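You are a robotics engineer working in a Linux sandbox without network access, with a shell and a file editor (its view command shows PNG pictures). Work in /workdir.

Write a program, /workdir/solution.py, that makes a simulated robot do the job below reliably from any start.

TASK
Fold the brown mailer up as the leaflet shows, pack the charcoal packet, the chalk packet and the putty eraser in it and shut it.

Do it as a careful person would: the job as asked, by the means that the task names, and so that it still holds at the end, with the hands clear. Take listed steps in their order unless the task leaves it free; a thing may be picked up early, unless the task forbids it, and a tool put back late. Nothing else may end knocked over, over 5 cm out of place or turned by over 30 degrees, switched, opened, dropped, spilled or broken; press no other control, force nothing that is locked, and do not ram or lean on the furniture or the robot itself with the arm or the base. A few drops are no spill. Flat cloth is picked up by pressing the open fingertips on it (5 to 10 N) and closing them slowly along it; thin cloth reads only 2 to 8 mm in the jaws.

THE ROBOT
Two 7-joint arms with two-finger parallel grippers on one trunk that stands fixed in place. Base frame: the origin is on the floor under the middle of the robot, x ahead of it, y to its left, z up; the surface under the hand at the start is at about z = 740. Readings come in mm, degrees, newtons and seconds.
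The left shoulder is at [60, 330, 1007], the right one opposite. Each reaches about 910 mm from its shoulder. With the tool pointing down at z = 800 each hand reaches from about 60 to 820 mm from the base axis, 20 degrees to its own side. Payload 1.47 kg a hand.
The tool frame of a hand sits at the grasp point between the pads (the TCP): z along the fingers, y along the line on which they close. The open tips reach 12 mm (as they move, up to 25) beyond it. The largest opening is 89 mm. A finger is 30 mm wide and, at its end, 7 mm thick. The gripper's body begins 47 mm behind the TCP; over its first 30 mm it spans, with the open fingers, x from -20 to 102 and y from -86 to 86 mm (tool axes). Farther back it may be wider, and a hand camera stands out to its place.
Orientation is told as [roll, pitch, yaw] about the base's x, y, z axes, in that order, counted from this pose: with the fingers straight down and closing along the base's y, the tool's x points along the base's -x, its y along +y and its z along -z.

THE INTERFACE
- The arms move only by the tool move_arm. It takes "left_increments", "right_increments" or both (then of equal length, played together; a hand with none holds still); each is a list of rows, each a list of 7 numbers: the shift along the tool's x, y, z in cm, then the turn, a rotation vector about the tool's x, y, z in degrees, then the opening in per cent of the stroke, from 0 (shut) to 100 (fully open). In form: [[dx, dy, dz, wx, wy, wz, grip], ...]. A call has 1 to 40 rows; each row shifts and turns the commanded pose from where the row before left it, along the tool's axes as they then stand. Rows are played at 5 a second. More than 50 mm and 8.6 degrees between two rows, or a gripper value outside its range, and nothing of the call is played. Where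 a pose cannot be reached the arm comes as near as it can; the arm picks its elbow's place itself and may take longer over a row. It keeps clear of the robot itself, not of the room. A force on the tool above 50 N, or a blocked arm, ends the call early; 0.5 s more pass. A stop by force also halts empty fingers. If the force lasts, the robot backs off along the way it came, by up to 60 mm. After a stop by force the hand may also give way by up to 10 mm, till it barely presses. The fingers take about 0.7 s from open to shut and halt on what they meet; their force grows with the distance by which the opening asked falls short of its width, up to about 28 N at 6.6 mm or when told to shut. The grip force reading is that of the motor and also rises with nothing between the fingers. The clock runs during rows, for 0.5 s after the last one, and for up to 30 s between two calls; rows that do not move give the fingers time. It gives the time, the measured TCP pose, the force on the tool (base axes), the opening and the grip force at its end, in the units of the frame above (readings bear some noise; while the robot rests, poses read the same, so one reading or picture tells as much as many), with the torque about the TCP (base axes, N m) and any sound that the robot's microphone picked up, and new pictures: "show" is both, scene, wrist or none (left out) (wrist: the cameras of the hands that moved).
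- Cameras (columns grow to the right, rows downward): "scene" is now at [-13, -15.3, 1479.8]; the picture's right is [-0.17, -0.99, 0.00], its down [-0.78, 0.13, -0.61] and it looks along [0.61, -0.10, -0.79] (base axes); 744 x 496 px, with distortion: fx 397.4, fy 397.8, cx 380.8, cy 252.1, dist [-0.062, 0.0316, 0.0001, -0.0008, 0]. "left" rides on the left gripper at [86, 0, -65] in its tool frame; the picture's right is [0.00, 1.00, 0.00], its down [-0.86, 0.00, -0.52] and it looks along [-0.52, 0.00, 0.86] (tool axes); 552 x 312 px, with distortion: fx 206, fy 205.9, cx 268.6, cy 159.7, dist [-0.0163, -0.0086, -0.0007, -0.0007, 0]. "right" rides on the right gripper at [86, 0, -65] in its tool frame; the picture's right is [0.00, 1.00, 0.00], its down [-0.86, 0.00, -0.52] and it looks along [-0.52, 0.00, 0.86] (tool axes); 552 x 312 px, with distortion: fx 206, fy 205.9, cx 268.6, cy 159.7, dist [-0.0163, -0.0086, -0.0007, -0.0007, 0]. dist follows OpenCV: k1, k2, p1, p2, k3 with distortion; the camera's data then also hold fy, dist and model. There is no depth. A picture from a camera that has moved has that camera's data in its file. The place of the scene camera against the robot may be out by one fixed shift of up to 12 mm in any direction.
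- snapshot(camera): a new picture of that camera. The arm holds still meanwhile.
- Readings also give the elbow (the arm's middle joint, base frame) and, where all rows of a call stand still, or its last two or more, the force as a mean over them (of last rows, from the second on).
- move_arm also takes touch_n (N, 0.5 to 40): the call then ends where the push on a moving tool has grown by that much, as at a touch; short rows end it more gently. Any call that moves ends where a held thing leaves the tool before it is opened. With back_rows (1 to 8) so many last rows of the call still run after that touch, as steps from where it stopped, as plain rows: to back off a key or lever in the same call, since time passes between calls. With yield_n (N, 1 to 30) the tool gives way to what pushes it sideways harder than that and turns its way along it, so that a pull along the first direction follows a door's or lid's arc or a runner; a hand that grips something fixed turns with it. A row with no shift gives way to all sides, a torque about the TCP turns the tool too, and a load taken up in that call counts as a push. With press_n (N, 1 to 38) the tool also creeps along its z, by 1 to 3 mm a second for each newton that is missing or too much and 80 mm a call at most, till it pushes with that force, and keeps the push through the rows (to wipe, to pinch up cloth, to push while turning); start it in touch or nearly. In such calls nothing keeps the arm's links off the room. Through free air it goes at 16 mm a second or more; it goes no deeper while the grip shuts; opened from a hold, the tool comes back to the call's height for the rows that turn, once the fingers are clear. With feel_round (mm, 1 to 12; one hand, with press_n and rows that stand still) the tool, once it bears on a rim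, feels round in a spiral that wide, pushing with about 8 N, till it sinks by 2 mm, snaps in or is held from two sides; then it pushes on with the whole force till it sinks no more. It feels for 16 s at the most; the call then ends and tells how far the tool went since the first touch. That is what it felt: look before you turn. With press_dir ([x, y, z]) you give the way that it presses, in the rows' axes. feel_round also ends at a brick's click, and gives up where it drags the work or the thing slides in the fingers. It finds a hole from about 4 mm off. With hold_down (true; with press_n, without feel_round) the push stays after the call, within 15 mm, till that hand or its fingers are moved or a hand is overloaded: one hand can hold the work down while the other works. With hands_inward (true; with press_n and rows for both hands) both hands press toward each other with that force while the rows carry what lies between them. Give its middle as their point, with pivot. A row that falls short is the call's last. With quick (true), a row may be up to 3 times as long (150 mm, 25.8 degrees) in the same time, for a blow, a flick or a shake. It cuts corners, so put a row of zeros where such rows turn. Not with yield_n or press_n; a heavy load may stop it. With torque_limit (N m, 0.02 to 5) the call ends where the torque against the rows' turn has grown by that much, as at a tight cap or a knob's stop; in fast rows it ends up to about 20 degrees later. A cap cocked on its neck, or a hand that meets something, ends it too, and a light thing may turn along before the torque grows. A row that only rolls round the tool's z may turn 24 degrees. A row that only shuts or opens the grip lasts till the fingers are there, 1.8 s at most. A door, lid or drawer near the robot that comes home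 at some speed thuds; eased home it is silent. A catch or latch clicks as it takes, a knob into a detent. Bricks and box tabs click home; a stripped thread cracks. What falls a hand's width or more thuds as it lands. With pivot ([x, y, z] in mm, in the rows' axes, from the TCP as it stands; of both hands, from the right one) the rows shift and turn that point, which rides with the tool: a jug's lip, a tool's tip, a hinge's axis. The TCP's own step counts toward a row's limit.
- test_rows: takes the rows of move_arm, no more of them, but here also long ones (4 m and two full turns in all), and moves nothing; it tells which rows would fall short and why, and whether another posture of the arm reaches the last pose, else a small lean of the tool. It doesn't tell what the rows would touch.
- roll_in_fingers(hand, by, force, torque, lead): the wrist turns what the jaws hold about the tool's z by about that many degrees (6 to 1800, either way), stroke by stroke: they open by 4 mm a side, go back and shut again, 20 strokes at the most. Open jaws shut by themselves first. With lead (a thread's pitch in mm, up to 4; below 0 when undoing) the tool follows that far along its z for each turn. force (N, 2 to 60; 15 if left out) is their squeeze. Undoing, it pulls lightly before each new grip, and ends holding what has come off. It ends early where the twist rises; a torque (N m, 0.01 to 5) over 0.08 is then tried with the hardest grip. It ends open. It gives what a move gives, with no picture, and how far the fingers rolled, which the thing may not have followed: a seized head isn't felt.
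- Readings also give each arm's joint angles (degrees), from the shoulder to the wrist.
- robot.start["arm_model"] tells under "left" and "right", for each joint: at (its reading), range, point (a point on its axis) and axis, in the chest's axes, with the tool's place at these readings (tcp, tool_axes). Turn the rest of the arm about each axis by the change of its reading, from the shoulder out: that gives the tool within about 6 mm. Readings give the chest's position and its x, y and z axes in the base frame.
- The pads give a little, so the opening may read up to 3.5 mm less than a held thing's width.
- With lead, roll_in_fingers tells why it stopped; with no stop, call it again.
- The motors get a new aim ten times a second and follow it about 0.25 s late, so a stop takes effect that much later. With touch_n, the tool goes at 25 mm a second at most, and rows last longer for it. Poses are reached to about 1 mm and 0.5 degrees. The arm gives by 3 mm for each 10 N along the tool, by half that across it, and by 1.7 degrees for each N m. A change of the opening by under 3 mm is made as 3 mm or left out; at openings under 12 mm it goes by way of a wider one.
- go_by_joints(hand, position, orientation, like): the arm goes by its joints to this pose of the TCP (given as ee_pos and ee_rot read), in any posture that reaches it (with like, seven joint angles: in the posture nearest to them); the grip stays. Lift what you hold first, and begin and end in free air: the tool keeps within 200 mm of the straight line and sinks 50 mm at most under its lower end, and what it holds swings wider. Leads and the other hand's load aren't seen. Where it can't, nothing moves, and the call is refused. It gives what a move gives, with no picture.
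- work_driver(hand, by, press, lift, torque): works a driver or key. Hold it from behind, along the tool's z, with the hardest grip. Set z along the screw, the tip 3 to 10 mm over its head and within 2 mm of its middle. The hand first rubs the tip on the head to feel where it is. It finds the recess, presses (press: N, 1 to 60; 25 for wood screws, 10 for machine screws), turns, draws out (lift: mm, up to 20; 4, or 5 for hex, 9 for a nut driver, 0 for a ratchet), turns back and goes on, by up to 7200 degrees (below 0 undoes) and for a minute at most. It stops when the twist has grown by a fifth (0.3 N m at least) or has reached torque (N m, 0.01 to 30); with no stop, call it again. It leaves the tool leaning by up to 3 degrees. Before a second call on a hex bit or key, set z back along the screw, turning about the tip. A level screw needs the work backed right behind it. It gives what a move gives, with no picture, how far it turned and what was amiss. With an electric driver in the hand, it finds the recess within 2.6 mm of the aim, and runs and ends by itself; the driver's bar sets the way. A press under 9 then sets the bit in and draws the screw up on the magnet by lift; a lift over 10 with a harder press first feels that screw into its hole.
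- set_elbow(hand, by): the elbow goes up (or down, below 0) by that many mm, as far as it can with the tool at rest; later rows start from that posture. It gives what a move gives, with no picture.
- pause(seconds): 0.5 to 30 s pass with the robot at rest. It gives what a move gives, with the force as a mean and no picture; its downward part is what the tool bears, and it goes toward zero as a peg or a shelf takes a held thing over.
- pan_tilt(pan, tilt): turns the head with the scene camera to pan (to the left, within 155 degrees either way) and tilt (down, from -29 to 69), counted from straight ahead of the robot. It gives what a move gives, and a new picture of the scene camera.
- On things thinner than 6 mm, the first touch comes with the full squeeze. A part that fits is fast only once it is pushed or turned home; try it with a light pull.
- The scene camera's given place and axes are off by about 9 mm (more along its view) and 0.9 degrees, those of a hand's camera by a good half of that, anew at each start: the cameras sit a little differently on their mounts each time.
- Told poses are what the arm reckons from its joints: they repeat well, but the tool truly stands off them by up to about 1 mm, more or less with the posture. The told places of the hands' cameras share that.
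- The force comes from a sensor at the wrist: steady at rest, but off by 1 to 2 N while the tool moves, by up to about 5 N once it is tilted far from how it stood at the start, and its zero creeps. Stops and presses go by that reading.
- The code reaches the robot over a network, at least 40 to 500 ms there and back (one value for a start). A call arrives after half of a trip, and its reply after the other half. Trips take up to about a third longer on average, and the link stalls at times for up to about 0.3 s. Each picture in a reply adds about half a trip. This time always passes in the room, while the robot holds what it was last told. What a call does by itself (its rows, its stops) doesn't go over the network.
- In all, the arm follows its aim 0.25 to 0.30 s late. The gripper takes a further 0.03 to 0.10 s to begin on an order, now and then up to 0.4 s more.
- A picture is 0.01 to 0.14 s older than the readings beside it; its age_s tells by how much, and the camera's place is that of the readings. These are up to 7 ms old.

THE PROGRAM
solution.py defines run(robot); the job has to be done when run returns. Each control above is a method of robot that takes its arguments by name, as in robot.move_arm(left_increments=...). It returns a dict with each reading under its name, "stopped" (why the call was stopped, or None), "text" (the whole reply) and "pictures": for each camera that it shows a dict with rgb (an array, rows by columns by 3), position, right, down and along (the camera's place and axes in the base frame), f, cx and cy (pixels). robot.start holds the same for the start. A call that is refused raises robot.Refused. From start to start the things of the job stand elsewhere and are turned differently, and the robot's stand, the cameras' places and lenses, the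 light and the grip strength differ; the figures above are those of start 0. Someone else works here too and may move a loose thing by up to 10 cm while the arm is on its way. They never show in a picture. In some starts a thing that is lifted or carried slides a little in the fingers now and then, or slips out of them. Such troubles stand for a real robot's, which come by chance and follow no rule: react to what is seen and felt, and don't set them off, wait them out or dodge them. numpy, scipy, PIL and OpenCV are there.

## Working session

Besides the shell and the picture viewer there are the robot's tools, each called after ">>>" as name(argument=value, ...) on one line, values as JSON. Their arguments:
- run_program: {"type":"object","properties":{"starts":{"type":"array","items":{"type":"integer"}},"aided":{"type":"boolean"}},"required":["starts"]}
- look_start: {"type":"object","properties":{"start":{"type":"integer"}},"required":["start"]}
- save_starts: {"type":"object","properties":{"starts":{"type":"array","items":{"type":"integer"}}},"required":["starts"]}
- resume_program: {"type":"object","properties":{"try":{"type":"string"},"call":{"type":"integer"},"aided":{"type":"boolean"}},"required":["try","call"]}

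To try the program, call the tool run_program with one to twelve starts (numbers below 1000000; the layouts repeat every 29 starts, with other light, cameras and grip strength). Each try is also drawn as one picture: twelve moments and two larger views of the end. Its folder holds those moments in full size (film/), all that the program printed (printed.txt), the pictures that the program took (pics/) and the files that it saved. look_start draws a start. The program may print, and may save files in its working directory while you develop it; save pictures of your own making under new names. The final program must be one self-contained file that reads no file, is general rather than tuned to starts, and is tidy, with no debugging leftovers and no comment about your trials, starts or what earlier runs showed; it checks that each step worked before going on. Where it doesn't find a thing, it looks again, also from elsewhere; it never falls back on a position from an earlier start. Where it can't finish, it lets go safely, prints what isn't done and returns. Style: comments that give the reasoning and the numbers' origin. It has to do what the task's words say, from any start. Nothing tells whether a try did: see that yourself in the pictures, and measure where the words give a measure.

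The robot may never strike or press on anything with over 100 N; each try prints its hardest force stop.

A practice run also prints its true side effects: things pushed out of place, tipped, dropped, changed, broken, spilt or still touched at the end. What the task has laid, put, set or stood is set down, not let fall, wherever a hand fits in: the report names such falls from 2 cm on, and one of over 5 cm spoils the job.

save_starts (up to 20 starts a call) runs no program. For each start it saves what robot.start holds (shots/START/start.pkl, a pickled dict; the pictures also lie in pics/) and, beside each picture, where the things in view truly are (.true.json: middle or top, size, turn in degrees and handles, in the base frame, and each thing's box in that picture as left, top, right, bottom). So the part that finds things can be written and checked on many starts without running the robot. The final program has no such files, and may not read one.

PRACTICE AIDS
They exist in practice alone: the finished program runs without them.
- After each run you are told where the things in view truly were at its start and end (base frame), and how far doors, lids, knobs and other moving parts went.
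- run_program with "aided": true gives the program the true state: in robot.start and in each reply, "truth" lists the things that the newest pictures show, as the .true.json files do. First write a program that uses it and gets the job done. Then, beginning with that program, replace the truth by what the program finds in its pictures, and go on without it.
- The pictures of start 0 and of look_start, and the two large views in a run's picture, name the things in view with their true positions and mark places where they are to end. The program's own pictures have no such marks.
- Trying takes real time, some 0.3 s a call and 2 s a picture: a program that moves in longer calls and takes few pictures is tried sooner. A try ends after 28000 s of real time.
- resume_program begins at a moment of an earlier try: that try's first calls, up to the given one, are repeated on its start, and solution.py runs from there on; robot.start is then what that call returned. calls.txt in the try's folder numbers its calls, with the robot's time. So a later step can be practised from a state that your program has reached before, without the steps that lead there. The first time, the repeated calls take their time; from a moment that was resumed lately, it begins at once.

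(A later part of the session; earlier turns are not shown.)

```bash
cd /workdir && cat src/0_head* src/1_mailer* src/2_vision*
```

```text
"""Fold the brown mailer up, pack the three goods in it and shut it.

Lengths are in mm, angles in degrees, forces in N.

Most places are given in the mailer's frame: the origin lies on the table under
the middle of the base panel, u runs to the right, v toward the lid and w up.
Strokes are written for the right hand and the right half of the mailer, and
are mirrored (side = -1) for the left.
"""
import re
from collections import namedtuple

import cv2
import numpy as np
from scipy.optimize import minimize
from scipy.spatial.transform import Rotation

RIGHT, LEFT = 1, -1
UP = np.array([0., 0., 1.])


class Trouble(Exception):
    """A step did not work out."""


# ------------------------------------------------------------------ rotations

def skew(a):
    return np.array([[0, -a[2], a[1]], [a[2], 0, -a[0]], [-a[1], a[0], 0]])


def turn(axis, degrees):
    k = skew(np.divide(axis, np.linalg.norm(axis)))
    a = np.radians(degrees)
    return np.eye(3) + np.sin(a) * k + (1 - np.cos(a)) * k @ k


def rx(degrees):
    return turn((1, 0, 0), degrees)


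def ry(degrees):
    return turn((0, 1, 0), degrees)


def rz(degrees):
    return turn((0, 0, 1), degrees)


def rotation_vector(matrix):
    return Rotation.from_matrix(matrix).as_rotvec(degrees=True)


def wrap(degrees, period=360):
    return (degrees + period / 2) % period - period / 2


# The tool's axes at roll = pitch = yaw = 0.
TOOL_DOWN = np.diag([-1., 1., -1.])


def down(camera):
    """The tool pointing down, with its camera toward this azimuth."""
    return rz(camera + 180) @ TOOL_DOWN


def lean(azimuth, degrees, camera):
    """As down(camera), with the gripper's body then tipped toward the azimuth."""
    return turn(rz(azimuth)[:, 1], degrees) @ down(camera)


# ----------------------------------------------------------------- the mailer

CARD = 3.0        # thickness of the card; the creases run in its middle plane
HALF_DEPTH = 51.5  # from the middle of the base to the front and back creases

Panel = namedtuple('Panel', 'parent hinge axis outline')


def rectangle(u0, u1, v0, v1):
    return [(u0, v0), (u1, v0), (u1, v1), (u0, v1)]


def cut_pattern():
    """The flat blank, measured in hand-camera pictures. Panels that come in
    pairs are named (name, side). A crease's angle is 0 when flat, 90 when folded."""
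    panels = {
        'base': Panel(None, None, None, rectangle(-93.2, 93.2, -51.5, 51.5)),
        'front': Panel('base', (0, -51.5), (-1, 0, 0), rectangle(-89.9, 89.9, -124.3, -51.5)),
        'back': Panel('base', (0, 51.5), (1, 0, 0), rectangle(-89.9, 89.9, 51.5, 124.5)),
        'lid': Panel('back', (0, 124.5), (1, 0, 0), rectangle(-82, 82, 124.5, 224)),
        'tuck': Panel('lid', (0, 224), (1, 0, 0),
                      [(-78, 224), (78, 224), (78, 276), (64, 291), (-64, 291), (-78, 276)])}
    ear = [(89.9, 54.8), (138, 54.8), (138, 107), (114, 122.6), (89.9, 122.6)]
    wing = [(82, 128.8), (103, 132.7), (118, 141), (133, 154), (147, 171), (147, 196), (82, 217)]
    for side in (RIGHT, LEFT):
        for name, parent, hinge, outline in (
                ('back ear', 'back', 89.9, ear),
                ('front ear', 'front', 89.9, [(u, -v) for u, v in ear]),
                ('wing', 'lid', 82, wing),
                ('outer', 'base', 93.2, rectangle(93.2, 166.3, -53.2, 53.2)),
                ('top', ('outer', side), 166.3, rectangle(166.3, 173, -49.7, 49.7)),
                ('inner', ('top', side), 173,
                 [(173, -49.7), (243.6, -46), (243.6, 46), (173, 49.7)])):
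            panels[name, side] = Panel(parent, (side * hinge, 0), (0, -side, 0),
                                       [(side * u, v) for u, v in outline])
    return panels


PANELS = cut_pattern()


def panel_frames(angles):
    """For each panel, the turn and shift from the flat blank to where it is folded."""
    frames = {'base': (np.eye(3), np.zeros(3))}
    for name, panel in PANELS.items():
        if panel.parent:
            rot, shift = frames[panel.parent]
            if angles.get(name):
                fold = turn(panel.axis, angles[name])
                hinge = np.array([*panel.hinge, CARD / 2])
                rot, shift = rot @ fold, shift + rot @ (hinge - fold @ hinge)
            frames[name] = rot, shift
    return frames


def on(angles, name, u, v, w=0.):
    """Where the point (u, v, w) of the flat blank gets to with that panel.
    w = 0 is the face that lay on the table, the outside of the box."""
    rot, shift = panel_frames(angles)[name]
    return rot @ (u, v, w) + shift


class Mailer:
    """What is known of the mailer: its place, its heading and its creases' angles."""

    def __init__(self, origin, yaw, angles=None):
        self.origin, self.yaw = np.array(origin, float), yaw
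        self.angles = dict(angles or {})

    def copy(self):
        return Mailer(self.origin, self.yaw, self.angles)

    def to_base(self, points):
        return self.origin + np.asarray(points, float) @ rz(self.yaw).T

    def from_base(self, points):
        return (np.asarray(points, float) - self.origin) @ rz(self.yaw)

    def frames(self):
        """The panels' turns and shifts into the robot's base frame, stacked."""
        rots, shifts = zip(*panel_frames(self.angles).values())
        return rz(self.yaw) @ np.array(rots), self.to_base(shifts)

    def faces(self):
        """The corners of both faces of every panel, in the base frame."""
        return [np.array([(u, v, w) for u, v in panel.outline]) @ rot.T + shift
                for panel, rot, shift in zip(PANELS.values(), *self.frames())
                for w in (0, CARD)]


def edge_samples():
    """Points every 7 mm along the panels' edges: panel number, place, direction."""
    numbers, places, directions = [], [], []
    for number, panel in enumerate(PANELS.values()):
        corners = np.array([(u, v, 0.) for u, v in panel.outline])
        for a, b in zip(corners, np.roll(corners, -1, 0)):
            length = np.linalg.norm(b - a)
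            # Corners are blurred in a picture, so the last 5 mm are left out.
            for along in np.arange(5, length - 4.9, 7):
                numbers.append(number)
                places.append(a + (b - a) * along / length)
                directions.append((b - a) / length)
    return np.array(numbers), np.array(places), np.array(directions)


EDGE_PANEL, EDGE_PLACE, EDGE_DIRECTION = edge_samples()


def edge_points(mailer, which, places):
    rots, shifts = mailer.frames()
    return np.einsum('nij,nj->ni', rots[EDGE_PANEL[which]], places) + shifts[EDGE_PANEL[which]]


# --------------------------------------------------------------------- seeing

def sample(image, points):
    """The image between its pixels, at an array of (column, row)."""
    grid = np.asarray(points, np.float32).reshape(len(points), -1, 2)
    values = cv2.remap(np.asarray(image, np.float32), grid, None, cv2.INTER_LINEAR)
    return values.reshape(np.shape(points)[:-1] + np.shape(image)[2:])


def fill(shape, polygons):
    mask = np.zeros(shape, np.uint8)
    for polygon in polygons:
        cv2.fillPoly(mask, [np.round(np.clip(polygon, -3e3, 3e3) * 16).astype(np.int32)], 1, shift=4)
    return mask


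def disc(radius):
    return cv2.getStructuringElement(cv2.MORPH_ELLIPSE, (2 * radius + 1,) * 2)


class View:
    """One picture, with its pixels sorted into card, table and anything else.

    Colour is judged by log(R/G) and log(B/G), which a shadow leaves alone, and
    counted from the table's green in the same picture, which takes out the
    camera's colour cast. Card then lies near (0.35, -0.15), and whatever is
    white, grey or black near (0.17, 0.11)."""

    def __init__(self, picture, error):
        self.picture = picture
        self.error = error  # of the camera's mount: shift (mm), turn (degrees), in its own axes
        self.axes = np.array([picture['right'], picture['down'], picture['along']], float).T
        self.rgb = cv2.GaussianBlur(np.asarray(picture['rgb'], np.float32), (0, 0), 0.7) + 4
        red, blue = (np.log(self.rgb[..., i] / self.rgb[..., 1]) for i in (0, 2))
        greenness = np.clip(-0.1 - red - blue, 0, 0.2) * (red < 0.05)
        counts, reds, blues = np.histogram2d(red.ravel(), blue.ravel(), 60, [(-.5, .1), (-.4, .2)],
                                             weights=greenness.ravel())
        i, j = np.unravel_index(cv2.GaussianBlur(counts, (0, 0), 2.5).argmax(), counts.shape)
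        self.red, self.blue = red - reds[i:i + 2].mean(), blue - blues[j:j + 2].mean()
        self.table = (np.abs(self.red + 0.02) < 0.12) & (np.abs(self.blue + 0.03) < 0.11)
        self.card = (self.red > 0.24) & (self.red < 0.62) & (self.blue < -0.03)

    def camera(self):
        return (self.picture['position'] + self.axes @ self.error[:3],
                self.axes @ Rotation.from_rotvec(self.error[3:], degrees=True).as_matrix())

    def project(self, points):
        position, axes = self.camera()
        local = (np.asarray(points, float) - position) @ axes
        # Far outside the picture the lens formula would fold back into it.
        x, y = (np.clip(local[..., i] / np.maximum(local[..., 2], 1), -1.6, 1.6) for i in (0, 1))
        p = self.picture
        k1, k2, p1, p2, k3 = p.get('dist', (0,) * 5)
        r2 = x * x + y * y
        radial = 1 + r2 * (k1 + r2 * (k2 + r2 * k3))
        x, y = (x * radial + 2 * p1 * x * y + p2 * (r2 + 2 * x * x),
                y * radial + 2 * p2 * x * y + p1 * (r2 + 2 * y * y))
        return np.stack([p['f'] * x + p['cx'], p.get('fy', p['f']) * y + p['cy']], -1)

    def silhouette(self, mailer):
        return fill(self.card.shape, [self.project(face) for face in mailer.faces()])

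    def cast(self, points, z):
        """Where the camera's rays through the points meet the level z."""
        position, _ = self.camera()
        rays = np.asarray(points, float) - position
        return position + rays * ((z - position[2]) / rays[..., 2:])


class Chart:
    """A level grid to look at pictures from above: rows run along x, columns along y."""

    def __init__(self, middle, half_size, pitch):
        self.corner, self.pitch = np.array(middle[:2]) - half_size, pitch
        x, y = (self.corner[i] + np.arange(0, 2 * half_size[i], pitch) for i in (0, 1))
        self.points = np.stack(np.broadcast_arrays(x[:, None], y[None, :], middle[2]), -1)

    def warp(self, view, image):
        return sample(image, view.project(self.points))

    def cells(self, points):
        return ((np.asarray(points)[..., :2] - self.corner) / self.pitch)[..., ::-1]

    def place(self, cells):
        return self.corner + np.asarray(cells)[..., ::-1] * self.pitch


def search_mailer(view, guess, radius, turns):
    """The place and heading, to a few mm, at which the mailer's silhouette
    covers most card and is ringed by most table."""
    span = 340  # the blank ends 300 mm from the middle of its base
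    whole = Chart(guess.origin, np.full(2, span + radius), 4)
    stamp = Chart(guess.origin, np.full(2, span), 4)
    evidence = whole.warp(view, view.card * 1. - view.table)
    best, best_score = None, -np.inf
    for angle in turns:
        trial = Mailer(guess.origin, guess.yaw + angle, guess.angles)
        inside = fill(stamp.points.shape[:2],
                      [stamp.cells(view.cast(face, guess.origin[2])) for face in trial.faces()])
        pattern = 2. * inside - cv2.dilate(inside, disc(5))
        scores = cv2.matchTemplate(evidence, pattern.astype(np.float32), cv2.TM_CCORR)
        _, score, _, cell = cv2.minMaxLoc(scores)
        if score > best_score:
            trial.origin[:2] = whole.place(cell) + span
            best, best_score = trial, score
    return best


def match_edges(view, mailer, reach):
    """Pair the model's silhouette edges with steps from card to table, up to
    reach pixels away. Gives the samples' numbers, their places on the blank,
    the edges' normals in the picture and how far along these the steps lie.
    Close to a camera, where the model's own faults look large, the last two are scaled down."""
    which = np.arange(len(EDGE_PANEL))
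    low, high, ahead = (view.project(edge_points(mailer, which, EDGE_PLACE + extra))
                        for extra in (0, UP * CARD, EDGE_DIRECTION))
    normal = (ahead - low) @ [[0, 1], [-1, 0]]
    normal /= np.linalg.norm(normal, axis=1, keepdims=True) + 1e-9
    mask = view.silhouette(mailer)
    normal[sample(mask, low + 3 * normal) > sample(mask, low - 3 * normal)] *= -1
    # Of the two rims of a cut edge, the outer one makes the silhouette.
    upper = ((high - low) * normal).sum(1) > 0
    pixel = np.where(upper[:, None], high, low)

    def across(image, offsets):
        return sample(image, pixel[:, None] + normal[:, None] * np.array(offsets)[:, None])

    clear = (across(mask, (1.7, 3, 4.5)).max(1) < 0.5) & (across(mask, (-1.5, -3)).min(1) > 0.5)
    offsets = np.arange(-reach - 3, reach + 3.1, 0.5)
    card, table, red = (across(image, offsets) for image in (view.card, view.table, view.red))
    # A step has card 2.5 to 3 px before it, table as far behind it, and passes
    # the colour half way between the two in its middle.
    n = len(offsets) - 12
    half = (red[:, :n] + red[:, 12:]) / 2
    before, after = red[:, 6:n + 6] - half, red[:, 7:n + 7] - half
    step = ((card[:, :n] + card[:, 1:n + 1] > 1) & (table[:, 11:n + 11] + table[:, 12:] > 1)
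            & (before >= 0) & (after < 0))
    found = offsets[6:n + 6] + 0.5 * before / np.maximum(before - after, 1e-6)
    nearest = np.where(step, np.abs(found), np.inf).argmin(1)
    keep = clear & step.any(1)
    distance = (pixel * normal).sum(1) + found[which, nearest]
    places = EDGE_PLACE + upper[:, None] * UP * CARD
    scale = np.minimum(np.linalg.norm(edge_points(mailer, which, places) - view.camera()[0], axis=1) / 280, 1)
    return which[keep], places[keep], (normal * scale[:, None])[keep], (distance * scale)[keep]


Fit = namedtuple('Fit', 'mailers count spread sigma')


def fit_mailers(sightings, creases=None, errors=(), reaches=(8, 5, 3, 2, 2)):
    """Lay the model's edges onto those in the pictures (Gauss-Newton, with
    outliers weighted down).

    sightings: (mailer, its views) for each place at which it was seen.
    creases: the angles to fit as well, each with how unsure it is.
    errors: camera errors to fit as well (in place), each with how unsure it is.
    Gives the fitted mailers, the number of edge points that agree, their spread
    in pixels, and how unsure the first mailer's x, y, yaw and creases remain."""
    creases = creases or {}
    mailers = [mailer.copy() for mailer, _ in sightings]
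    unknowns = []  # (container, key, uncertainty)
    for mailer in mailers:
        unknowns += [(mailer.origin, 0, 15), (mailer.origin, 1, 15), (vars(mailer), 'yaw', 6)]
        for name, unsure in creases.items():
            mailer.angles.setdefault(name, 0)
            unknowns.append((mailer.angles, name, unsure))
    unknowns += [(error, i, unsure[i // 3]) for error, unsure in errors for i in range(6)]
    prior = np.array([where[key] for where, key, _ in unknowns], float)
    stiffness = np.array([unsure for _, _, unsure in unknowns], float) ** -2

    def misses():
        return np.concatenate([
            (view.project(edge_points(mailer, which, places)) * normal).sum(1) - distance
            for mailer, view, (which, places, normal, distance) in pairs])

    for reach in reaches:
        pairs = [(mailer, view, match_edges(view, mailer, reach))
                 for mailer, (_, views) in zip(mailers, sightings) for view in views]
        miss = misses()
        slopes = np.empty((len(miss), len(unknowns)))
        for i, (where, key, _) in enumerate(unknowns):
            where[key] += 0.05
            slopes[:, i] = (misses() - miss) / 0.05
            where[key] -= 0.05
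        drift = np.array([where[key] for where, key, _ in unknowns]) - prior
        change = np.zeros(len(unknowns))
        for scale in np.geomspace(reach, 0.7, 6):
            # Neighbouring points err alike, so each counts as good to 1 px only.
            weights = 1 / (1 + ((miss + slopes @ change) / scale) ** 2)
            system = slopes.T * weights @ slopes + np.diag(stiffness)
            change = -np.linalg.solve(system, slopes.T @ (weights * miss) + stiffness * drift)
        for (where, key, _), amount in zip(unknowns, change):
            where[key] += amount
    left = np.abs(miss + slopes @ change)
    sigma = dict(zip(['x', 'y', 'yaw', *creases], np.sqrt(np.diag(np.linalg.inv(system)))))
    return Fit(mailers, int((left < 1.2).sum()), np.median(left) if len(left) else np.inf, sigma)
```

```bash
cd /workdir && cat src/3_arms* src/4_survey*
```

```text
# ------------------------------------------------------------------- the arms

Pose = namedtuple('Pose', 'position axes opening')  # of the TCP, in the base frame
WIDE = 88.9  # the largest opening


def tip_reach(opening):
    """How far the fingertips lie beyond the TCP. The fingers swing on links of
    55 mm, which gives the stated 12 mm when open and 25 mm at most."""
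    return np.sqrt(55 ** 2 - (opening / 2 - 9) ** 2) - 29.9


class Chain:
    """One arm's joints (in radians), to choose a posture before a stroke.

    The last joint cannot turn past 175 degrees, and most strokes run close to
    that stop. So the elbow has to be placed for the whole stroke beforehand."""

    def __init__(self, start, name, side):
        model = start['arm_model'][name]
        chest, middle = np.array(start['chest axes']).T, np.array(start['chest position'])
        self.side = side
        self.zero, self.limits = np.radians(model['at']), np.radians(model['range'])
        self.points = np.array(model['point']) @ chest.T + middle
        self.axes = np.array(model['axis']) @ chest.T
        self.axes /= np.linalg.norm(self.axes, axis=1, keepdims=True)
        self.skews = np.array([skew(axis) for axis in self.axes])
        self.tcp, self.tool = chest @ model['tcp'] + middle, chest @ np.array(model['tool_axes']).T

    def forward(self, joints):
        """The tool's place and axes, and each joint's place and axis."""
        change = (joints - self.zero)[:, None, None]
        turns = np.eye(3) + np.sin(change) * self.skews + (1 - np.cos(change)) * self.skews @ self.skews
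        rot, shift, points, axes = np.eye(3), np.zeros(3), np.empty((7, 3)), np.empty((7, 3))
        for i in range(7):
            points[i], axes[i] = rot @ self.points[i] + shift, rot @ self.axes[i]
            rot = rot @ turns[i]
            shift = points[i] - rot @ self.points[i]
        return rot @ self.tcp + shift, rot @ self.tool, points, axes

    def solve(self, pose, joints):
        """The joints for a pose, by the shortest way from those given (or None)."""
        for _ in range(30):
            position, tool, points, axes = self.forward(joints)
            # 300 mm count as one radian.
            miss = np.r_[(pose.position - position) / 300, np.radians(rotation_vector(pose.axes @ tool.T))]
            if np.abs(miss).max() < 2e-3:
                return joints
            slopes = np.vstack([np.cross(axes, position - points).T / 300, axes.T])
            step = slopes.T @ np.linalg.solve(slopes @ slopes.T + 1e-3 * np.eye(6), miss)
            joints = joints + step * min(1, 0.5 / np.abs(step).max())
        return None

    def strain(self, joints):
        """Least with the elbow raised and 45 degrees outward, where it hides nothing
        and meets nothing, the joints far from their stops, and shoulder and wrist bent."""
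        _, _, points, _ = self.forward(joints)
        line = points[4] - points[0]
        line /= np.linalg.norm(line)
        elbow, up = points[3] - points[0], UP - line * line[2]
        swivel = np.degrees(np.arctan2(elbow @ np.cross(line, up) * self.side, elbow @ up))
        room = np.degrees(np.minimum(joints - self.limits[:, 0], self.limits[:, 1] - joints))
        shoulder, wrist = np.degrees(joints[[1, 5]])
        return (((swivel - 45) / 25) ** 2 + (np.maximum(35 - room, 0) ** 2).sum() / 200
                + (max(20 - shoulder, 0) / 20) ** 2 + (max(25 - wrist, 0) / 20) ** 2
                + 100 * (room.min() < 1))

    def postures(self, path, now):
        """Costs and postures for the path's first pose, the easiest for the whole path first."""
        seeds = np.random.default_rng(0).uniform((-110, 15, -120, 50, -120, 30, -175),
                                                 (110, 90, 120, 140, 120, 130, 175), (60, 7))
        found = []
        for seed in np.radians(seeds):
            first = self.solve(path[0], seed)
            if first is None:
                continue
            first = np.radians(wrap(np.degrees(first)))
            if any(np.abs(first - other).max() < 0.15 for _, other in found):
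                continue
            joints, worst = first, self.strain(first)
            for pose in path[1:]:
                joints = self.solve(pose, joints) if worst < 100 else None
                if joints is None:
                    worst += 50
                    break
                worst = max(worst, self.strain(joints))
            found.append((worst + 0.05 * np.abs(first - now).sum(), first))
        found.sort(key=lambda entry: entry[0])
        return [(cost, np.degrees(joints)) for cost, joints in found if cost < found[0][0] + 12]


class Hand:
    """One hand. It takes places in the mailer's frame, mirrored if it is the left."""

    def __init__(self, cell, side):
        self.cell, self.side = cell, side
        self.name = 'right' if side == RIGHT else 'left'
        self.mirror = np.array([side, 1., 1.])
        self.chain = Chain(cell.robot.start, self.name, side)
        self.aim = self.measured()  # the commanded pose, from which the next rows count

    def reading(self, name):
        return np.array(self.cell.reply[f'{self.name}_{name}'], float)

    def measured(self):
        axes = Rotation.from_euler('xyz', self.reading('ee_rot'), degrees=True).as_matrix()
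        return Pose(self.reading('ee_pos'), axes @ TOOL_DOWN, float(self.reading('grip_width')))

    def sync(self):
        """Count from where the tool is, after it has been pushed off its aim."""
        self.aim = self.measured()._replace(opening=self.aim.opening)

    def pose(self, tip, axes, opening=0., point=(0, 0, 0), frame=None):
        """The pose that brings a point of the fingers (in the tool's axes, from
        the middle between the tips) to the place tip."""
        frame = frame or self.cell.mailer
        flip = np.array([1, self.side, 1])  # keeps the mirrored axes right-handed
        axes = rz(frame.yaw) @ (self.mirror[:, None] * axes * flip)
        lever = np.multiply(point, flip) + (0, 0, tip_reach(opening))
        return Pose(frame.to_base(self.mirror * tip) - axes @ lever, axes, opening)

    def tip(self):
        position, axes, opening = self.measured()
        return self.mirror * self.cell.mailer.from_base(position + axes[:, 2] * tip_reach(opening))

    def fingers(self):
        """The corners of a wedge round each finger with its links, in the base frame."""
        position, axes, opening = self.measured()
        tip = tip_reach(opening)
        return [position + np.array([(x, side * (opening / 2 + y), z) for x in (-15, 15) for y, z in
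                                     ((0, tip), (8, tip), (0, -45), (46, -30), (46, -45))]) @ axes.T
                for side in (1, -1)]

    def force(self):
        return self.mirror * (self.reading('contact_force') @ rz(self.cell.mailer.yaw))

    def shifted(self, shift, pose=None):
        pose = pose or self.aim
        return pose._replace(position=pose.position + rz(self.cell.mailer.yaw) @ (self.mirror * shift))

    def counts(self, way, step, degrees=8):
        """How many rows each leg of the way needs."""
        return [int(np.ceil(max(1, np.linalg.norm(b.position - a.position) / step - 1e-6,
                                np.linalg.norm(rotation_vector(a.axes.T @ b.axes)) / degrees - 1e-6)))
                for a, b in zip([self.aim, *way], way)]

    def rows(self, way, counts):
        rows = []
        for a, b, count in zip([self.aim, *way], way, counts):
            spin = rotation_vector(a.axes.T @ b.axes) / count
            for i in range(count):
                axes = a.axes @ Rotation.from_rotvec(spin * i, degrees=True).as_matrix()
                opening = a.opening + (b.opening - a.opening) * (i + 1) / count
                rows.append([float(x) for x in (*(b.position - a.position) @ axes / count / 10, *spin,
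                                                np.clip(opening / WIDE * 100, 0, 100))])
        return rows

    def go(self, *way, step=30, **options):
        """Straight lines through the poses, at 5 * step mm a second."""
        return self.cell.move({self: way}, step, **options)

    def grip(self, opening):
        """Set the fingers; the two further rows give them time."""
        self.go(*[self.aim._replace(opening=opening)] * 3)
        return float(self.reading('grip_width'))

    def press(self, newtons):
        """Push straight down and keep pushing. Sideways strain would later drag
        the card along, so the aim gives way to it (the arm yields 0.7 mm per N)."""
        options = dict(press_n=newtons, hold_down=True, press_dir=(-UP @ self.aim.axes).tolist())
        self.go(*[self.aim] * 6, **options)
        for _ in range(2):
            sideways = self.force() * (1, 1, 0)
            if np.linalg.norm(sideways) > 2.5:
                self.go(*[self.shifted(0.7 * sideways)] * 4, **options)

    def release(self):
        """End a push. Under 30 N the aim lies up to 20 mm below the tool, hence the long way up."""
        self.go(self.shifted((0, 0, 35)), step=10)
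        self.sync()

    def resting(self, axes, opening):
        """Beside the mailer and above the goods: room to turn the hand any way."""
        mailer = self.cell.mailer
        x, y, z = mailer.origin
        tip = np.array([np.clip(x - 40, 380, 440), y - 250 * self.side, z + 190])
        return Pose(tip - axes[:, 2] * tip_reach(opening), axes, opening)

    def withdraw(self, *shifts):
        """Leave the card by these shifts from where the hand is, then go to rest."""
        self.sync()
        way = [self.shifted(shift) for shift in shifts]
        if way:
            self.go(*way, step=20)
        self.go(self.resting(self.aim.axes, self.aim.opening), step=45, strict=False)

    def postures(self, path):
        return self.chain.postures(path, np.radians(self.reading('joint angles')))

    def effort(self, path):
        return min([cost for cost, _ in self.postures(path)], default=np.inf)

    def swing(self, pose, path=()):
        """Go to a pose in free air by the joints, in a posture that suits the path after it."""
        if abs(pose.opening - self.aim.opening) > 1:
            self.grip(pose.opening)
        robot = self.cell.robot
        turn_angles = Rotation.from_matrix(pose.axes @ TOOL_DOWN).as_euler('xyz', degrees=True)
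        for _, joints in self.postures([pose, *path])[:5]:
            try:
                self.cell.call('go_by_joints', hand=self.name, position=pose.position.tolist(),
                               orientation=turn_angles.tolist(), like=joints.tolist())
            except robot.Refused:
                continue
            self.sync()
            if not path or self.gets_through(path):
                return
        raise Trouble(f'the {self.name} arm finds no posture for its next stroke')

    def gets_through(self, path):
        rows = self.rows(path, [1] * len(path))
        answer = self.cell.robot.test_rows(**{f'{self.name}_increments': rows})
        return 'every row is in reach' in answer['text']

    def prepare(self, *path):
        """Turn the resting hand for a stroke through these poses."""
        self.swing(self.resting(path[0].axes, path[0].opening), path)


class Cell:
    """The robot, its latest readings, and what it knows of its cameras and the mailer."""

    def __init__(self, robot):
        self.robot, self.reply = robot, robot.start
        self.hands = {side: Hand(self, side) for side in (RIGHT, LEFT)}
        self.errors = {camera: np.zeros(6) for camera in ('scene', 'right', 'left')}
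        self.mailer = None
        self.room = None
        self.clicks = 0

    def call(self, control, **arguments):
        self.reply = getattr(self.robot, control)(**arguments)
        self.clicks += bool(re.search(r'heard:.*click', self.reply['text']))
        return self.reply

    def wait(self, seconds):
        self.call('pause', seconds=seconds)

    def view(self, camera):
        return View(self.robot.snapshot(camera=camera)['pictures'][camera], self.errors[camera])

    def move(self, ways, step=30, strict=True, holding=False, **options):
        """Move one hand, or both in step. Tells whether a touch ended the move."""
        while True:
            counts = np.max([hand.counts(way, step) for hand, way in ways.items()], axis=0)
            rows = {hand: hand.rows(way, counts) for hand, way in ways.items()}
            for first in range(0, counts.sum(), 40):  # a call takes 40 rows
                reply = self.call('move_arm', **options, **{
                    f'{hand.name}_increments': rows[hand][first:first + 40] for hand in ways})
                stop, short = reply['stopped'] or '', 'out of reach' in reply['text']
                if stop or short:
                    break
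            row = re.search(r'stopped in row (\d+)', reply['text'])
            done = min(first + (int(row[1]) if row else 40), counts.sum())
            for hand, way in ways.items():
                hand.aim = way[-1]._replace(opening=rows[hand][done - 1][6] / 100 * WIDE)
                if stop or short or 'press_n' in options:
                    hand.sync()
            if holding or 'left the tool' not in stop:
                break
            # Card that springs off a finger ends a call as a lost thing does: go on.
            leg = np.searchsorted(np.cumsum(counts), done)
            ways = {hand: way[leg:] for hand, way in ways.items()}
        touched = 'as was asked' in stop
        if strict and (short or stop and not touched):
            raise Trouble(stop or 'a pose was out of reach')
        return touched


# ---------------------------------------------- finding and placing the mailer

TABLE = 740.  # the stated height of the table
SHOULDER = (60, 330)  # the left one, as stated
# How far a camera may sit off its stated place (mm) and axes (degrees), as stated.
UNSURE = {'scene': (12, 0.7), 'right': (4, 0.5), 'left': (4, 0.5)}


def mismatch(view, mailer):
    """The share of the mailer's silhouette in which the picture shows table.
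    A hand in the way does not count, as it is not green."""
    inside = cv2.erode(view.silhouette(mailer), disc(2)) > 0
    return view.table[inside].mean() if inside.any() else 0.


def agrees(fit, views):
    return fit.count >= 40 and fit.spread < 0.8 and mismatch(views[0], fit.mailers[0]) < 0.04


def look(cell, creases=None, cameras=('scene', 'right', 'left')):
    """Bring the mailer's place up to date, and these creases (name: how unsure)."""
    for attempt in range(3):
        views = [cell.view(camera) for camera in cameras]
        fit = fit_mailers([(cell.mailer, views)], creases)
        if not agrees(fit, views):
            # Somebody may have moved it, by up to 10 cm.
            guess = search_mailer(views[0], cell.mailer, 140, np.arange(-45, 46, 3))
            fit = fit_mailers([(guess, views)], creases)
        if agrees(fit, views):
            cell.mailer = fit.mailers[0]
            return fit
    raise Trouble('the mailer is not where or as it should be')


def gauge(cell, name, angles):
    """Of these angles for a crease, the one at which the silhouettes hold most card and
    least else. The board looks like card too, so the table's green counts most."""
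    views = [cell.view(camera) for camera in ('scene', 'right', 'left')]
    evidence = [2. * view.card - 2. * view.table - 1 for view in views]

    def content(angle):
        trial = Mailer(cell.mailer.origin, cell.mailer.yaw, {**cell.mailer.angles, name: angle})
        return sum((view.silhouette(trial) * score).sum() for view, score in zip(views, evidence))

    cell.mailer.angles[name] = max(angles, key=content)
    return cell.mailer.angles[name]


def find_blank(cell):
    """Search the table for the flat blank; turn the head further if it is not there."""
    for pan in (5, 30, -20):
        cell.call('pan_tilt', pan=pan, tilt=58)
        view = cell.view('scene')
        anywhere = Mailer((*(rz(pan) @ (430, 100, 0))[:2], TABLE), 0)
        guess = search_mailer(view, anywhere, 400, np.arange(0, 360, 4))
        view.error[:] = 0
        fit = fit_mailers([(guess, [view])], errors=[(view.error, UNSURE['scene'])])
        if agrees(fit, [view]):
            cell.mailer = fit.mailers[0]
            cell.mailer.yaw = wrap(cell.mailer.yaw)
            return view
    raise Trouble('no flat mailer in sight')


def calibrate(cell):
    """Learn how the three cameras really sit, with the blank as the target: a
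    hand camera's error turns with the hand, the blank does not. Gives the scene views."""
    x, y, z = cell.mailer.origin
    frame = Mailer((np.clip(x, 380, 470), np.clip(y, 60, 220), z), -90)
    views, scenes = [], []
    for tip, camera in (((135, 50, 150), 90), ((135, -30, 130), -90), ((190, -20, 190), 0)):
        for hand in cell.hands.values():
            hand.swing(hand.pose(tip, down(camera), WIDE, frame=frame))
        views += [cell.view(hand.name) for hand in cell.hands.values()]
        scenes.append(cell.view('scene'))
    for error in cell.errors.values():
        error[:] = 0
    # Until then the scene camera may be 35 mm out, so the hands' cameras go first.
    guess = search_mailer(views[-1], cell.mailer, 140, np.arange(-45, 46, 3))
    errors = [(cell.errors[camera], unsure) for camera, unsure in UNSURE.items()]
    guess = fit_mailers([(guess, views)], errors=errors[1:], reaches=(14, 10, 6, 3)).mailers[0]
    fit = fit_mailers([(guess, views + scenes)], errors=errors, reaches=(14, 10, 6, 3, 2, 2))
    cell.mailer = fit.mailers[0]
    if fit.spread > 0.5 or max(mismatch(view, cell.mailer) for view in views + scenes) > 0.04:
        raise Trouble('the pictures of the blank do not agree')
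    return scenes


class Room:
    """How far each place on the table is from its edge and from the things on it."""

    def __init__(self, views, mailer):
        self.chart = Chart((550, 150, mailer.origin[2]), np.array([450, 750]), 4)
        # Free is what any picture shows as table or blank; the arms moved in between.
        free = np.any([self.chart.warp(view, view.table | (view.silhouette(mailer) > 0)) > 0.5
                       for view in views], axis=0).astype(np.uint8)
        free = cv2.morphologyEx(free, cv2.MORPH_CLOSE, disc(2))
        green = np.any([self.chart.warp(view, view.table) > 0.5 for view in views], axis=0)
        green = cv2.morphologyEx(green.astype(np.uint8), cv2.MORPH_OPEN, disc(4))
        _, labels, stats, _ = cv2.connectedComponentsWithStats(green)
        top = (labels > 0) & (stats[labels, cv2.CC_STAT_AREA] > stats[1:, cv2.CC_STAT_AREA].max() / 5)
        top = fill(free.shape, [cv2.convexHull(cv2.findNonZero(top.astype(np.uint8)))[:, 0]])
        things = cv2.morphologyEx(cv2.erode(top, disc(3)) & (1 - free), cv2.MORPH_OPEN, disc(3))
        self.from_edge, self.from_things = (self.depth(mask) for mask in (top, 1 - things))

    def depth(self, mask):
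        inside, outside = (cv2.distanceTransform(m, cv2.DIST_L2, 5) for m in (mask, 1 - mask))
        return (inside - outside) * self.chart.pitch

    @staticmethod
    def spots(places, points):
        """For each place (x, y, yaw) of the mailer, where these points (u, v) of it lie."""
        angles = np.radians(places[:, 2:])
        spots = places[:, :1] + 1j * places[:, 1:2] + np.exp(1j * angles) * (np.array(points) @ (1, 1j))
        return np.stack([spots.real, spots.imag], -1)

    def least(self, distances, places, points):
        columns, rows = np.round(self.chart.cells(self.spots(places, points))).astype(int).T
        return distances[rows.clip(0, len(distances) - 1), columns.clip(0, distances.shape[1] - 1)].min(0)

    def best_place(self, wish, on_table, clear, wrists):
        """The place nearest the wish (x, y) that has the points on_table on the table, the
        points clear 15 mm from other things, and the wrists 195 mm from the left shoulder,
        which the arms keep away from. A missing mm weighs 10 of distance."""
        places = np.stack(np.meshgrid(np.arange(300, 560, 5.), np.arange(0, 340, 5.),
                                      np.arange(-110, -69, 5.)), -1).reshape(-1, 3)
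        cost = (np.linalg.norm((places - (*wish, -90)) * (3, 1, 8), axis=1)
                + 10 * np.maximum(8 - self.least(self.from_edge, places, on_table), 0)
                + 10 * np.maximum(15 - self.least(self.from_things, places, clear), 0)
                + 10 * np.maximum(195 - np.linalg.norm(self.spots(places, wrists) - SHOULDER, axis=2).min(1), 0))
        return places[cost.argmin()]

    def route(self, start, end, outline):
        """Places from start to end, by the one detour that best keeps the outline off other things."""
        detours = np.stack(np.meshgrid(np.arange(-80, 81, 20.), np.arange(-80, 81, 20.),
                                       np.array([-0.4, 0, 0.4]) * (end - start)[2]), -1).reshape(-1, 3)
        share = np.linspace(0, 1, 9)[1:, None]
        routes = start + share * (end - start) + (1 - np.abs(2 * share - 1)) * detours[:, None]
        gaps = self.least(self.from_things, routes.reshape(-1, 3), outline).reshape(len(routes), -1)
        cost = np.linalg.norm(detours, axis=1) + 5 * np.maximum(12 - gaps, 0).sum(1)
        return routes[cost.argmin()]


def outline_of(mailer):
    """The rim of the panels that lie flat, as points (u, v)."""
    points = mailer.from_base(edge_points(mailer, slice(None), EDGE_PLACE))
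    return points[points[:, 2] < 25, :2][::3]


def slide(cell, target, spot, creases=None):
    """Drag the mailer to the target (x, y, yaw) under two fingertips, pressed on
    its side flaps at u = +-spot: they grip the card better than the table does."""
    hands = cell.hands.values()
    # Close to the robot, an upright hand would fold its arm too tightly.
    axes = lean(90, np.interp(min(cell.mailer.origin[0], target[0]), (300, 420), (18, 0)), 180)

    def here():
        return np.array([*cell.mailer.origin[:2], cell.mailer.yaw])

    def over(hand, w, place=None):
        x, y, yaw = here() if place is None else place
        return hand.pose((spot, 0, w), axes, frame=Mailer((x, y, cell.mailer.origin[2]), yaw))

    def arrived():
        return np.linalg.norm((here() - target) * (1, 1, 3)) < 10

    if arrived():
        return
    for hand in hands:
        hand.prepare(over(hand, 110), over(hand, CARD), over(hand, CARD, target), over(hand, 110, target))
    cell.move({hand: [over(hand, 110), over(hand, 50)] for hand in hands})
    look(cell, creases)
    for attempt in range(4):
        route = cell.room.route(here(), target, outline_of(cell.mailer))
        cell.move({hand: [over(hand, 50), over(hand, CARD + 3)] for hand in hands}, 10)
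        cell.move({hand: [hand.aim] * 6 for hand in hands}, press_n=8)
        cell.move({hand: [over(hand, hand.tip()[2], place) for place in route] for hand in hands},
                  8, press_n=8)
        cell.mailer.origin[:2], cell.mailer.yaw = target[:2], target[2]
        cell.move({hand: [over(hand, 50)] for hand in hands}, 10)
        look(cell, creases)
        for hand in hands:
            hand.sync()
        if arrived():
            break
    for hand in hands:
        hand.withdraw((0, 0, 60))


def survey(cell):
    """Clear the view, find the blank, calibrate on it and lay it square to the robot."""
    for hand in cell.hands.values():
        hand.swing(Pose(np.array([380., 60 - 480 * hand.side, TABLE + 260]), down(0), WIDE))
    for attempt in range(3):
        try:
            scenes = [find_blank(cell), *calibrate(cell)]
            break
        except Trouble:
            if attempt == 2:
                raise
    cell.room = Room(scenes, cell.mailer)
    outline = outline_of(cell.mailer)
    # A fingertip has to stand before the front wall, and a hand has to pass behind the tuck.
    target = cell.room.best_place((450, 120), [*outline, (30, -142)],
                                  [*outline, *((u, 305) for u in range(-200, 81, 40))], [(30, -225)])
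    slide(cell, target, 130)
```

```bash
cd /workdir && cat src/5_fold*
```

```text
# ---------------------------------------------------------- folding the box up
#
# A crease springs back to about 0.6 of the angle it was bent to, and a little
# less far if it is held there. So each is bent well past square, and held.

WALLS = {'front': 2, 'back': 2}  # how unsure the two long walls are once they stand


def holding(hand, spot, axes, opening=0.):
    """The poses over, near and on a spot (u, v) at which the hand holds the card down."""
    corner = abs(axes[2, 0]) * 12 + abs(axes[2, 1]) * (opening / 2 + 5)  # how far it hangs below the tip
    return [hand.pose((*spot, CARD + corner + height), axes, opening) for height in (110, 25, 1)]


def hold(hand, poses, newtons):
    hand.go(*poses)
    hand.press(newtons)


def raise_front_edge(cell, worker, holder, back_hold):
    """Nothing gets under card that lies flat. So one pad is pushed against the front
    wall's edge and lifts it by friction, until the crease keeps a gap of 14 mm or more."""
    def pad(v, w):
        return worker.pose((30, v, w), rx(4) @ down(0), WIDE, (0, WIDE / 2, 0))

    # Bent by 11 mm, finger and arm push with about 10 N.
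    for push in (11, 13, 9, 15, 11):
        worker.go(pad(-135, 120), pad(-135, 50))
        holder.go(back_hold()[0])
        look(cell, {'front': 8})
        if cell.mailer.angles['front'] > 11:
            break
        worker.go(pad(-133, 6), pad(-132, 3), step=10)
        worker.go(pad(-132, -4), step=1.5, touch_n=2)
        floor = min(worker.tip()[2] - 3.6, 2)  # the tips' middle is 3.1 mm above the pad's corner
        hold(holder, back_hold()[1:], 32)
        radius = 72.8 - push
        arc = [pad(-HALF_DEPTH - (radius - 0.08 * a) * np.cos(np.radians(a)),
                   floor + (radius - 0.08 * a) * np.sin(np.radians(a)) + 0.08 * a) for a in range(0, 51, 5)]
        worker.go(pad(-130, floor), *arc, step=4)
        worker.sync()
        worker.go(worker.shifted((0, -45, 0)))
        worker.sync()
        cell.mailer.angles['front'] = 15
        look(cell, {'front': 15})
        if cell.mailer.angles['front'] > 11:
            return
        holder.release()
    else:
        raise Trouble('the front wall does not come off the table')
    hold(holder, back_hold()[1:], 32)


def fold_front_wall(cell):
    worker, holder = cell.hands[RIGHT], cell.hands[LEFT]

    def back_hold():
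        return holding(holder, (-26, 80), lean(15, 40, 180))

    def base_hold():
        return holding(holder, (-10, 34), lean(20, 45, 180))

    def finger(tip, tilt=30):
        return worker.pose(tip, rx(tilt) @ down(0), 0, (0, -6, 0))

    def under():
        return [finger((30, -135, 30)), finger((30, -130, 8)), finger((30, -108, 8))]

    def rocked(angle):
        hinge = np.array([0, HALF_DEPTH, CARD / 2])
        return finger(hinge + rx(-angle) @ (on({'front': 35}, 'front', 30, -106.5) - hinge), 30 - angle / 3)

    def folded(angle):
        return finger(on({'front': angle}, 'front', 30, -106.5), np.interp(angle, (20, 130), (30, 8)))

    holder.prepare(*back_hold(), *base_hold())
    worker.prepare(finger((30, -90, 120), 4), finger((30, -90, 5), 4), *under(), rocked(45), folded(30), folded(132))
    raise_front_edge(cell, worker, holder, back_hold)
    worker.go(worker.pose((30, -90, 110), rx(15) @ down(0), WIDE), finger((30, -135, 110), 15), step=15)
    # With the back wall held, lifting the front wall rocks the base up. That bends the
    # back crease, so that the tuck later stands off the table and a finger gets under it.
    for most in (45, 60, 75):
        worker.go(*under(), step=15)
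        worker.go(*map(rocked, range(0, most + 1, 5)), *map(rocked, range(most - 5, 4, -5)),
                  finger((30, -140, 30)), step=10)
        holder.release()
        holder.go(base_hold()[0])
        hold(holder, base_hold()[1:], 25)
        cell.mailer.angles.update(front=22, back=17)
        look(cell, {'front': 10, 'back': 10})
        if cell.mailer.angles['back'] > 11:
            break
        holder.release()
        hold(holder, back_hold(), 32)
    else:
        raise Trouble('the back crease does not take a bend')
    # Past 132 degrees the ears would jam on the side flaps.
    worker.go(*under()[1:], *map(folded, range(32, 137, 8)), step=8)
    cell.wait(25)
    worker.go(*map(folded, range(128, 50, -12)), step=12)
    worker.go(worker.shifted((0, -15, 60)), worker.shifted((100, 0, 140)))
    cell.mailer.angles['front'] = 78
    look(cell, {'front': 8, 'back': 8})
    holder.release()
    holder.withdraw((80, 0, 100))
    worker.withdraw()
    if cell.mailer.angles['front'] < 62:
        raise Trouble('the front wall does not stay up')


def fold_back_wall(cell):
    """A finger goes under the tuck from the left and swings it over, with the lid and the back wall."""
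    worker, holder = cell.hands[LEFT], cell.hands[RIGHT]
    axes = lean(0, 55, 180)

    def flap_hold():
        return holding(holder, (190, 0), lean(0, 20, 0), WIDE)

    def under():
        return [worker.pose(tip, axes) for tip in ((150, 255, 130), (110, 255, 16), (62, 255, 16))]

    def folded(angle):
        return worker.pose(on({'back': angle}, 'tuck', 55, 248, -8), axes)

    holder.prepare(*flap_hold())
    worker.prepare(*under(), *map(folded, (50, 90, 140)))
    hold(holder, flap_hold(), 20)
    look(cell, WALLS)
    worker.go(*under(), step=20)
    worker.go(*map(folded, range(15, 141, 5)), step=20)
    cell.wait(25)
    worker.go(*map(folded, range(130, 55, -10)), step=25)
    worker.withdraw((120, 0, 0))
    cell.mailer.angles['back'] = 78
    look(cell, {'front': 8, 'back': 8})
    holder.release()
    holder.withdraw((0, 0, 60))
    if cell.mailer.angles['back'] < 62:
        raise Trouble('the back wall does not stay up')


def make_room(cell):
    """With the lid off the table, the mailer can go where both arms reach best."""
    outline = outline_of(cell.mailer)
    behind = [(u, v) for u in range(-200, 201, 40) for v in (90, 150, 210)]  # for the hands at the lid
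    target = cell.room.best_place((445, 120), outline, [*outline, *behind], [(-90, -140)])
    slide(cell, target, 200, WALLS)


def fold_ears(cell, side):
    """The shut fingers come from outside the wall and sweep each ear round to 140 degrees.
    Their places are u and the distance in from the wall. The back ear goes first,
    since its stroke would push a folded front ear out again."""
    hand = cell.hands[side]
    for wall, height, axes, way_in, sweep, way_out in (
            ('back', 27, rx(20) @ ry(45) @ down(-60), [(200, 0, 120), (185, -32, 20), (128, -30, 0)],
             [(126, -10), (122, 12), (108, 30), (85, 36), (68, 32)],
             [(85, 36, 0), (110, 32, 0), (165, 32, 20), (200, 32, 100)]),
            ('front', 45, ry(10) @ down(0), [(150, -30, 100), (130, -25, 0)],
             [(128, -8), (126, 15), (115, 30), (95, 36), (72, 29)],
             [(90, 34, 0), (115, 34, 0), (150, 34, 30), (170, 34, 100)])):

        def at(u, inward, lift=0):
            v = (HALF_DEPTH + height) * (1 if wall == 'back' else -1)
            return hand.pose(on(cell.mailer.angles, wall, u, v, CARD / 2 + inward) + UP * lift, axes)

        hand.prepare(*(at(*place) for place in way_in + sweep))
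        hand.go(at(*way_in[0]))
        look(cell, WALLS)
        hand.go(*(at(*place) for place in way_in))
        hand.go(*(at(*place) for place in sweep), step=10)
        cell.wait(8)
        hand.go(*(at(*place) for place in way_out), step=12)
        hand.withdraw()
        cell.mailer.angles[wall + ' ear', side] = 82


def pinch_ears(cell, hand):
    """Take both folded ears of one side between the pads and push them down. That
    draws the long walls upright, by one degree for each mm, and holds the box.

    The walls have to end just short of square, or the inner side wall lands on
    them. The back wall shows its angle well; the front wall is 4 degrees ahead of it."""
    def at(u, w, opening):
        return hand.pose((u, 3, w), rx(14) @ down(-90), opening)  # leaning clear of the wing

    hand.prepare(at(110, 150, 36), at(95, 26, 36), at(90, 5, 0))
    hand.go(at(110, 150, 36))
    look(cell, WALLS)
    hand.go(at(96, 100, 36), at(96, 26, 36), step=15)
    hand.go(at(90, 26, 12), at(90, 26, 0), at(90, 26, 0), step=3)
    angles = cell.mailer.angles
    for _ in range(5):
        drop = min(84.5 - angles['back'], 10)
        if drop < 1.5:
            return
        goal = hand.tip()[2] - drop
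        for _ in range(5):  # the arm gives under the load
            if hand.tip()[2] > goal + 0.5 and hand.force()[2] < 30:
                hand.go(hand.shifted((0, 0, goal - hand.tip()[2])), step=3)
        # The pads keep the angle by friction; left under load, the ears would creep on.
        hand.go(hand.shifted((0, 0, 0.3 * max(hand.force()[2] - 3, 0))), step=3)
        angles.update(back=angles['back'] + drop, front=angles['back'] + drop + 4)
        look(cell, {'front': 2, 'back': 6})
        angles = cell.mailer.angles
    raise Trouble('the ears do not draw the long walls upright')


def fold_side_wall(cell, side):
    """Stand the outer wall up and roll the inner one over the ears, until its tab clicks
    into the base. The other hand has hold of the box."""
    hand, holder = cell.hands[side], cell.hands[-side]

    def flap(outer, top, inner, along):
        return on({('outer', 1): outer, ('top', 1): top, ('inner', 1): inner}, ('inner', 1), 173 + along, 2)

    def finger(tip):
        return hand.pose(tip, rx(15) @ ry(45) @ down(-90), 0, (0, 6, 0))

    def rolled(angle, along, tilt, outside):
        """One pad on the inner wall, which has turned by this angle; the other at u = outside."""
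        top = min(angle - 10, 90)  # the narrow top has to fold first, or the tab lands beside its slot
        tip = flap(90, top, angle - top, along)
        opening = max(0, (outside - tip[0]) / np.cos(np.radians(tilt)))
        return hand.pose(tip, rx(15) @ ry(tilt) @ down(-90), opening, (0, opening / 2, 0))

    def astride(w, opening, shift=0.):
        """The outer pad on the outer wall, whose face is at u = 94.7; the folded wall is 9.2 thick."""
        return hand.pose((94.7 + shift - max(opening, 9.2) / 2, 2, w), rx(15) @ down(-90), opening)

    def raising():
        return [finger(flap(outer, 4, 4, along)) for outer, along in ((40, 52), (60, 50), (80, 33), (90, 25))]

    def rolling():
        return [rolled(*place) for place in (
            (6, 25, 45, 126), (30, 25, 45, 113), (50, 25, 45, 103), (65, 26, 42, 97), (80, 28, 38, 96),
            (100, 33, 28, 96), (120, 40, 18, 96), (135, 46, 10, 96), (150, 50, 3, 96), (160, 54, 0, 96))]

    hand.prepare(finger((280, 0, 100)), finger((222, 0, 48)), *raising(), *rolling()[::3], astride(12, 10))
    # The holder lifts the whole box, so that a finger can get under the flap.
    holder.go(holder.shifted((0, 0, 70)), step=10)
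    hand.go(finger((280, 0, 100)), finger((275, 0, 48)), finger((222, 0, 48)), step=15)
    holder.go(holder.shifted((0, 0, -70)), step=8)
    cell.mailer.angles.update({('outer', side): 17, ('top', side): 9, ('inner', side): 8})
    look(cell, {**WALLS, ('outer', side): 5, ('inner', side): 5})
    hand.go(*raising(), step=10)
    hand.go(*rolling(), step=4)
    # Squeezed, the tab scrapes along the base up to its slot; eased, it drops in.
    # The palm then presses the top of the wall flat, and the tab catches.
    for shift in (0, 1, -1, 2):
        clicks = cell.clicks
        hand.go(*(astride(23, opening, shift) for opening in (20, 12, 0, 0)), step=2)
        hand.go(*[astride(23, 9.5, shift)] * 4, astride(10, 9.5, shift), astride(10, 9.5, shift), step=2)
        hand.go(astride(23, 9.5, shift), astride(23, 24, shift), step=3)
        if cell.clicks > clicks:
            break
    else:
        raise Trouble(f'the {hand.name} side wall does not lock')
    cell.mailer.angles.update({('outer', side): 90, ('top', side): 85, ('inner', side): 95,
                               ('front ear', side): 90, ('back ear', side): 90, 'front': 90, 'back': 89})


def fold_left_ears(cell):
    holder = cell.hands[RIGHT]

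    def base_hold():
        return holding(holder, (30, 0), lean(0, 35, 180))

    holder.prepare(*base_hold())
    holder.go(holder.shifted((60, 0, 20), base_hold()[0]))
    look(cell, WALLS)
    hold(holder, base_hold(), 30)
    fold_ears(cell, LEFT)
    cell.mailer.angles.update(front=70, back=70)  # pushing the ears has splayed the walls
    holder.release()
    holder.withdraw((40, 0, 60), (120, 0, 150))


def pinch_side_wall(cell, hand, v, w, tilt):
    """Hold the box by a finished side wall, with the fingertips at (v, w), leaning forward."""
    axes = rx(tilt) @ down(-90)

    def at(back, opening):
        return hand.pose((90.3, v, w) - axes[:, 2] * back, axes, opening)

    hand.prepare(at(200 - w, 24), at(0, 0))
    hand.go(at(200 - w, 24))
    look(cell)
    hand.go(at(200 - w, 24), at(0, 24), step=15)
    if not 6 < hand.grip(0) < 13:
        raise Trouble(f'the {hand.name} hand has missed the side wall')


def leave_wall(hand):
    hand.grip(24)
    hand.withdraw((0, -20, 110 - hand.tip()[2]), (120, -50, 170 - hand.tip()[2]))


def fold_right_end(cell):
    pinch_ears(cell, cell.hands[LEFT])
    fold_ears(cell, RIGHT)
    fold_side_wall(cell, RIGHT)
    for hand in cell.hands.values():
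        leave_wall(hand)
    cell.mailer.angles.update({('front ear', LEFT): 82, ('back ear', LEFT): 82})


def fold_left_end(cell):
    pinch_side_wall(cell, cell.hands[RIGHT], 2, 23, 15)
    fold_side_wall(cell, LEFT)
    for hand in cell.hands.values():
        leave_wall(hand)
```

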